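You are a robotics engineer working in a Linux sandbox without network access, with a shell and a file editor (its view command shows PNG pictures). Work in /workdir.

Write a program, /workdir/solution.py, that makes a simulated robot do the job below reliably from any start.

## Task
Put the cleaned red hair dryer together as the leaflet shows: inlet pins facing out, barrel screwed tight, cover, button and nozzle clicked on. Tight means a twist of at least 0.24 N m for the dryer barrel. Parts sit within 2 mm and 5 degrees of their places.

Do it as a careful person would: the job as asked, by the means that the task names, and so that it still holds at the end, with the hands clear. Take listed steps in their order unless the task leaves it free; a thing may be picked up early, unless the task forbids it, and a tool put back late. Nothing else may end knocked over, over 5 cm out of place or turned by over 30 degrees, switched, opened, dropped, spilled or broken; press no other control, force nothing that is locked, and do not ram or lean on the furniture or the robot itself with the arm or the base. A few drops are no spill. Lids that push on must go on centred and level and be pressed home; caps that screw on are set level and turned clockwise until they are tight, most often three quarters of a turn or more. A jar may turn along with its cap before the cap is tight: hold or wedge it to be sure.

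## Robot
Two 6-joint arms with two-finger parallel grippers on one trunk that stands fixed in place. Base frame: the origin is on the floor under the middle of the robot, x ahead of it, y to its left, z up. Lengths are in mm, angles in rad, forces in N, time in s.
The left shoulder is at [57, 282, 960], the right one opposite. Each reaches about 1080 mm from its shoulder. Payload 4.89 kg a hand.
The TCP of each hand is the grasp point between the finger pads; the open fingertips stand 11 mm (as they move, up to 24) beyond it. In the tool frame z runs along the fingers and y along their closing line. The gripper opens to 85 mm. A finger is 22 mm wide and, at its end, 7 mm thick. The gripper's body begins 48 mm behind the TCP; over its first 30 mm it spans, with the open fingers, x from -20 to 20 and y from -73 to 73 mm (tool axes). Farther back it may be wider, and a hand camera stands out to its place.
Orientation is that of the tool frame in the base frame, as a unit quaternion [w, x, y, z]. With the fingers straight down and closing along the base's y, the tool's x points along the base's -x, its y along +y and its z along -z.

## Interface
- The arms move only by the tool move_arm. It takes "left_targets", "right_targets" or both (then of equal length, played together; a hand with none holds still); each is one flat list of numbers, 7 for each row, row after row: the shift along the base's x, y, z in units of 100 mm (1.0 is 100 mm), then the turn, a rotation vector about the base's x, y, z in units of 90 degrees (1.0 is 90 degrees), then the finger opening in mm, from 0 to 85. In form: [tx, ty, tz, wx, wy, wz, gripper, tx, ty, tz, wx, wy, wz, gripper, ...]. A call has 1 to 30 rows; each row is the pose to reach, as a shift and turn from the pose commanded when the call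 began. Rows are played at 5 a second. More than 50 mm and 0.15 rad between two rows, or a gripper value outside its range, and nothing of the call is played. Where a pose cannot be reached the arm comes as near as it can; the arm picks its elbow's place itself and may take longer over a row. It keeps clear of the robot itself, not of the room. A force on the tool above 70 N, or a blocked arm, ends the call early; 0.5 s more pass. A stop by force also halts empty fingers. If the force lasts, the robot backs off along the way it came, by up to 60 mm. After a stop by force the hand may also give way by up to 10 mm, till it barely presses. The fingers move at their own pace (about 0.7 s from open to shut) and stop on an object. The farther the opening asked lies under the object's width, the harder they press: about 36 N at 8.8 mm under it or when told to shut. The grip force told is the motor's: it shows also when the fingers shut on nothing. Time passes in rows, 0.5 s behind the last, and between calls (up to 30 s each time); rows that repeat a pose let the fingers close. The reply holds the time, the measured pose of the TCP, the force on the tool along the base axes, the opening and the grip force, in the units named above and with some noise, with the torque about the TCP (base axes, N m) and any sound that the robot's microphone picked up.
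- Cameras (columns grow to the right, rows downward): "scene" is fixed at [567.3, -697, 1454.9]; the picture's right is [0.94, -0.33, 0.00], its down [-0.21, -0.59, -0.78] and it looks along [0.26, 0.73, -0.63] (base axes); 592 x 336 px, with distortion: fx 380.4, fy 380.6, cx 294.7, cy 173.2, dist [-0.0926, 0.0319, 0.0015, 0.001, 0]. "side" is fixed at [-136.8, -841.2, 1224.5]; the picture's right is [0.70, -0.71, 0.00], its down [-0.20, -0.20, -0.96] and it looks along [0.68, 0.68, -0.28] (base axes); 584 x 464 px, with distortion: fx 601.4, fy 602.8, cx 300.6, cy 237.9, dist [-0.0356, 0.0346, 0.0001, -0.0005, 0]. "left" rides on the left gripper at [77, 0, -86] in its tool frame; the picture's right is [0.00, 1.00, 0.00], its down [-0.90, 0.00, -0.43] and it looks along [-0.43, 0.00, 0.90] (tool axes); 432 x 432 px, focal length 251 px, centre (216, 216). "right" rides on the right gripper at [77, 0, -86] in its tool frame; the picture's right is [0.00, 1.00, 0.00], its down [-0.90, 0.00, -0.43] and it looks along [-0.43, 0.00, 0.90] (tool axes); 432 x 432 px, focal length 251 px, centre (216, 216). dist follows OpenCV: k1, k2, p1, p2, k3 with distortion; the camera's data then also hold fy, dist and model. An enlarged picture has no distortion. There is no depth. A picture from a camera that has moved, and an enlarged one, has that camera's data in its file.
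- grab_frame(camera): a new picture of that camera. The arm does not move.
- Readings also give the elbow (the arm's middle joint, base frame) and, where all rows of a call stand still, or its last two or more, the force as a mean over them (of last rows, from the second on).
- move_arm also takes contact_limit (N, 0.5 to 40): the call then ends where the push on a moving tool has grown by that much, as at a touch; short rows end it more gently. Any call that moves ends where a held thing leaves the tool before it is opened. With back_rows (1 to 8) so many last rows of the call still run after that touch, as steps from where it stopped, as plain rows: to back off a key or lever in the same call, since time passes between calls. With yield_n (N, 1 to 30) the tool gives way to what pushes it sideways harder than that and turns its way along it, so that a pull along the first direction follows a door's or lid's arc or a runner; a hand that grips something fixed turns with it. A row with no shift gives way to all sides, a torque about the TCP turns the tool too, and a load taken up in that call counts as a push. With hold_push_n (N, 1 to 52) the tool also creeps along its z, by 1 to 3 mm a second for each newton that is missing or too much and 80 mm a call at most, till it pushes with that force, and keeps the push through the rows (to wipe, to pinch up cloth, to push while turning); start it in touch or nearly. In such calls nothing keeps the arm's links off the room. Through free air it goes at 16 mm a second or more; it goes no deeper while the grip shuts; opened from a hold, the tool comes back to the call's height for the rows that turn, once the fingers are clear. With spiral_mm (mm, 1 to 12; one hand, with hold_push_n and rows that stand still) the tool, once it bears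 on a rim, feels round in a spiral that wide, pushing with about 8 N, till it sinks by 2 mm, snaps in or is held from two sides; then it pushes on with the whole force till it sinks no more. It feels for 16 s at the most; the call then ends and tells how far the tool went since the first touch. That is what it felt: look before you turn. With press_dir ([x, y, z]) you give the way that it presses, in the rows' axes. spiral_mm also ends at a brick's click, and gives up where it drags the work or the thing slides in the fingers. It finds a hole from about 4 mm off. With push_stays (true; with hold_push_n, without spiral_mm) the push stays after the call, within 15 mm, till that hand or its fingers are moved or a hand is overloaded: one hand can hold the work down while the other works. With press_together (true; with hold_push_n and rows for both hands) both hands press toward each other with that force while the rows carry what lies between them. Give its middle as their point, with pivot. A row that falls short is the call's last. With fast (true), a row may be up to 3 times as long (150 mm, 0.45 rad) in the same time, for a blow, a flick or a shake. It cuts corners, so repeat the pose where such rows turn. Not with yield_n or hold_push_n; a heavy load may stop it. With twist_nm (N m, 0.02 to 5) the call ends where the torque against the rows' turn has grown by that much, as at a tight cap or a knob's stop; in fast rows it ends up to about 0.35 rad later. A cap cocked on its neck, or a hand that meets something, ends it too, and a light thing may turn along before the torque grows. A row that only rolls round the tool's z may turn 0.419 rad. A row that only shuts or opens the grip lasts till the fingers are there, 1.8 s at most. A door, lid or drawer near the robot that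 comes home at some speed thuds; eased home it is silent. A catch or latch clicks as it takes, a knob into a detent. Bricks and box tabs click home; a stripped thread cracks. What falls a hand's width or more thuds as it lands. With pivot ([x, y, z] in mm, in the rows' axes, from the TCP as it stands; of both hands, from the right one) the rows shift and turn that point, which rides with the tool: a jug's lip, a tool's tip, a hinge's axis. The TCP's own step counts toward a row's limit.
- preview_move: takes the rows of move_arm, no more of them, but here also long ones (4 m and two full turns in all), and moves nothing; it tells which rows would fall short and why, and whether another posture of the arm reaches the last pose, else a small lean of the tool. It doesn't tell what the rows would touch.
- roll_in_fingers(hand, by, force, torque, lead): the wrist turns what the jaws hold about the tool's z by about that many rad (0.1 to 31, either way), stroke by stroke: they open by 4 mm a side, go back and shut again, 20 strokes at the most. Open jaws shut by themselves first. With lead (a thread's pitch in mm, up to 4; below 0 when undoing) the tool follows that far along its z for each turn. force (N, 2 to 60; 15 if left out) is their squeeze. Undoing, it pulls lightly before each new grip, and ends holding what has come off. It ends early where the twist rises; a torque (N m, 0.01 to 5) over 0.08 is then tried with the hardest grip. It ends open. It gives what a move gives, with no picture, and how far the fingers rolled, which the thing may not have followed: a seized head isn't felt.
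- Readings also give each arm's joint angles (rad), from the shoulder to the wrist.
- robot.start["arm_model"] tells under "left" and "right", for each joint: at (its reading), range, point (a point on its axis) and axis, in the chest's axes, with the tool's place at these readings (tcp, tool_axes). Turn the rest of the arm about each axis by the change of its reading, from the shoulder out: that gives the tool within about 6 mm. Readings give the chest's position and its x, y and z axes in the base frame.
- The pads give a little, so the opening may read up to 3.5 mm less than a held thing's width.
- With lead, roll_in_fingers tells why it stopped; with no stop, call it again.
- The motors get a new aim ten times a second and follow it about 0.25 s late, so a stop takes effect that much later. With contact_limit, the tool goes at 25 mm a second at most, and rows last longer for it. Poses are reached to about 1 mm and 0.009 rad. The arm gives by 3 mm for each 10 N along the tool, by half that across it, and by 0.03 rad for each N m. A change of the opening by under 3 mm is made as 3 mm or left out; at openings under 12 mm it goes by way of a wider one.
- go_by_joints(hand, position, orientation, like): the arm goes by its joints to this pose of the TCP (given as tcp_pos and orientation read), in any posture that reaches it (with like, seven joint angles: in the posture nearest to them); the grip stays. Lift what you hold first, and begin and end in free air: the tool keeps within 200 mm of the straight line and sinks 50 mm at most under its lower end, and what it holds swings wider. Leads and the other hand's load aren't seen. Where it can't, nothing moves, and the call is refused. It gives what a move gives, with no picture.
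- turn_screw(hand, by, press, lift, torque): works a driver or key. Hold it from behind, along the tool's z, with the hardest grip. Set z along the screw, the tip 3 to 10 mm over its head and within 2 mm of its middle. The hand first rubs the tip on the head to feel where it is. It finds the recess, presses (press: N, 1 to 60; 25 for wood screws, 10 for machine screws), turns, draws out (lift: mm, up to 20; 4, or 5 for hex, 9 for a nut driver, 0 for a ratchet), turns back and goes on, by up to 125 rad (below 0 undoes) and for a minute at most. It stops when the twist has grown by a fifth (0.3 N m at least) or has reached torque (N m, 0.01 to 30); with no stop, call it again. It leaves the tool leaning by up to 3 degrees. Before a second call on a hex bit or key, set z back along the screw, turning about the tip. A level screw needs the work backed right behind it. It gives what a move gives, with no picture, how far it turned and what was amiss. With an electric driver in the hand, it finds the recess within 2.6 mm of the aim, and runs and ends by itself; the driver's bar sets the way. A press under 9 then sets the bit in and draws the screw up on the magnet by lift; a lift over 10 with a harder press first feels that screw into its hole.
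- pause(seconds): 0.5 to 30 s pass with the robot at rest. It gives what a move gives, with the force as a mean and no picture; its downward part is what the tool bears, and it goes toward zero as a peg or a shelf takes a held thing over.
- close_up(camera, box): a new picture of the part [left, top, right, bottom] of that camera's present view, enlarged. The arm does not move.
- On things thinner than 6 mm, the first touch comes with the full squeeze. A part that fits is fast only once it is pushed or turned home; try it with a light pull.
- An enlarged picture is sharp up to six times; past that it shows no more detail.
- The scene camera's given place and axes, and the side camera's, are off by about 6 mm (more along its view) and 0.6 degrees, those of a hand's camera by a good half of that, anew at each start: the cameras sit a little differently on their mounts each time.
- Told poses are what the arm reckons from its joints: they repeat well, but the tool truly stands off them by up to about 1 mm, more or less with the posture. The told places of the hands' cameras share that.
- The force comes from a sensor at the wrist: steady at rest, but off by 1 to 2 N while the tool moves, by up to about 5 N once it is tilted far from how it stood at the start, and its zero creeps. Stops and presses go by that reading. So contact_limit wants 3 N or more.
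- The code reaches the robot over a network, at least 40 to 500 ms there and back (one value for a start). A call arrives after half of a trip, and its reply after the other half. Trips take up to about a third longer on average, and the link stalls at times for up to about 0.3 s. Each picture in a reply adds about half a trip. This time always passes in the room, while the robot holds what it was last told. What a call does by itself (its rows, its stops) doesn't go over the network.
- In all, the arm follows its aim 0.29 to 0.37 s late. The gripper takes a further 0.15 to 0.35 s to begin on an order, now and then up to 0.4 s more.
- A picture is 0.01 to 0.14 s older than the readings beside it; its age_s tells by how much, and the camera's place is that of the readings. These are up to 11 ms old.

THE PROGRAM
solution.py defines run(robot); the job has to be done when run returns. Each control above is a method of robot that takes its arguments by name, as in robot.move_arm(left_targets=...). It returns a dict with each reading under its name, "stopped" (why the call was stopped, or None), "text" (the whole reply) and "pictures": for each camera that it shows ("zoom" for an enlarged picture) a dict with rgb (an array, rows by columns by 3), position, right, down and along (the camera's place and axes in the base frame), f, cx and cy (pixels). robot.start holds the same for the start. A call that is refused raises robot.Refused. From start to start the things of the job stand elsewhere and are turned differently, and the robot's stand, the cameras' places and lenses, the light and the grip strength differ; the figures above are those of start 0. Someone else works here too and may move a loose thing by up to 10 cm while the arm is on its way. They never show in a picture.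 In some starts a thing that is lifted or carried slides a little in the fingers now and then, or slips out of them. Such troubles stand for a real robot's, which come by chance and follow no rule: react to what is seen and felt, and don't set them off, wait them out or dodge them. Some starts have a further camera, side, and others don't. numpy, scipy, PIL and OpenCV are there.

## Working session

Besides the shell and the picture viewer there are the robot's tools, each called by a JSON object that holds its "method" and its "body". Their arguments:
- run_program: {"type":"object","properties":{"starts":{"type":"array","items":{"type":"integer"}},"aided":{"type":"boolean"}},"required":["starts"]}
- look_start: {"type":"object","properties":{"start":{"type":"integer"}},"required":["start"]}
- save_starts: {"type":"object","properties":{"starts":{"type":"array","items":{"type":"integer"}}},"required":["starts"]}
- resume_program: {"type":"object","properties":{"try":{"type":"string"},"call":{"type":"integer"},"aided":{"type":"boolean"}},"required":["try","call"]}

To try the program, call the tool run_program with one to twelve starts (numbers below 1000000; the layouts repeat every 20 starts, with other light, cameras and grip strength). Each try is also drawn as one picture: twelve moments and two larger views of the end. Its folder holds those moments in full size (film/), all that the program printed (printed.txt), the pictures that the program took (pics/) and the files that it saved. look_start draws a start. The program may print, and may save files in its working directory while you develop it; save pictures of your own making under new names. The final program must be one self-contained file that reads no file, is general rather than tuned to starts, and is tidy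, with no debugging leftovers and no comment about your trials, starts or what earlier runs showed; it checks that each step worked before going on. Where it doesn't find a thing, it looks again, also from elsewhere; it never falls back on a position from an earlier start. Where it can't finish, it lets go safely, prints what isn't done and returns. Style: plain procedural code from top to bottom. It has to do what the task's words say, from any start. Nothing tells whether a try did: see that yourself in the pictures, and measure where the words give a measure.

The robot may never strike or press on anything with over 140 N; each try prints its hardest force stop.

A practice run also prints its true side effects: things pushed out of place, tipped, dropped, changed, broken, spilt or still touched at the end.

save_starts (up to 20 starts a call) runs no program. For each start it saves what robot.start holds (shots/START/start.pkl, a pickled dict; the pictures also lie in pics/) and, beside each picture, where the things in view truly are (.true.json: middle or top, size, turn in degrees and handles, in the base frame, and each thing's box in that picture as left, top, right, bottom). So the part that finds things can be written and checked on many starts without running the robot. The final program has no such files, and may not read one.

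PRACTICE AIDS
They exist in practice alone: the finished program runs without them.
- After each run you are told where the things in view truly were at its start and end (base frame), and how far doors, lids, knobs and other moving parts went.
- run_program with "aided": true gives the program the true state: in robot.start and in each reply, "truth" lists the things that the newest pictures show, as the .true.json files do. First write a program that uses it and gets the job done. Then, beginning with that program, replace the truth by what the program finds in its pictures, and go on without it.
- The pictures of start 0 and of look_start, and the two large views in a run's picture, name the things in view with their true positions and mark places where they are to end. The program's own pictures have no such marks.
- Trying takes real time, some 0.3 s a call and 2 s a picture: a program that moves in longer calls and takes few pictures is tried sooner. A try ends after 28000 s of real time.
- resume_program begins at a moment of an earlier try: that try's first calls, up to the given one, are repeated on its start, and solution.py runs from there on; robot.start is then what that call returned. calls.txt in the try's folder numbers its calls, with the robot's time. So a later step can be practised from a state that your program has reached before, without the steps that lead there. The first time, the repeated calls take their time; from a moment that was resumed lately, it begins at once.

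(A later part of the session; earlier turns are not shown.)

View /workdir/pics/m.png

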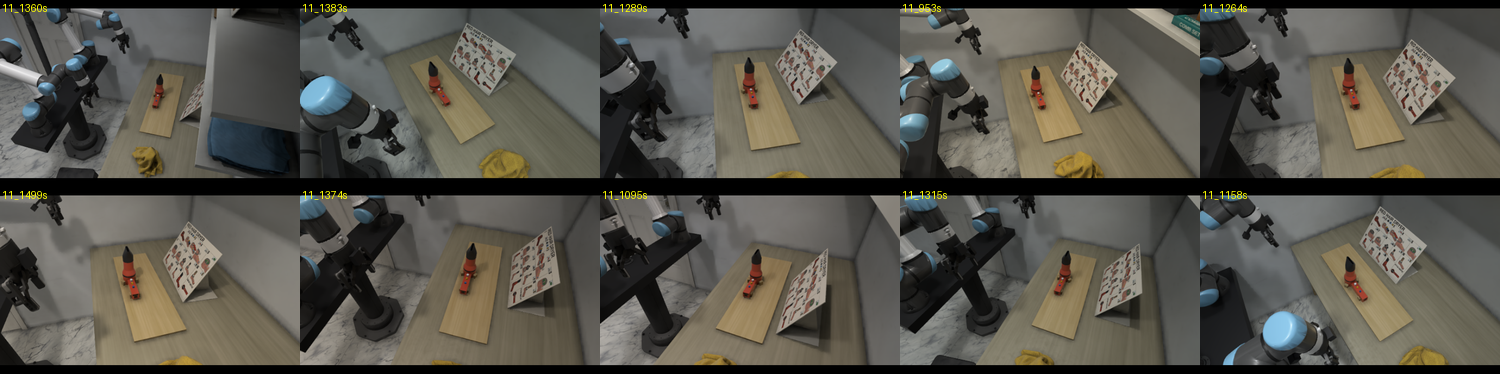

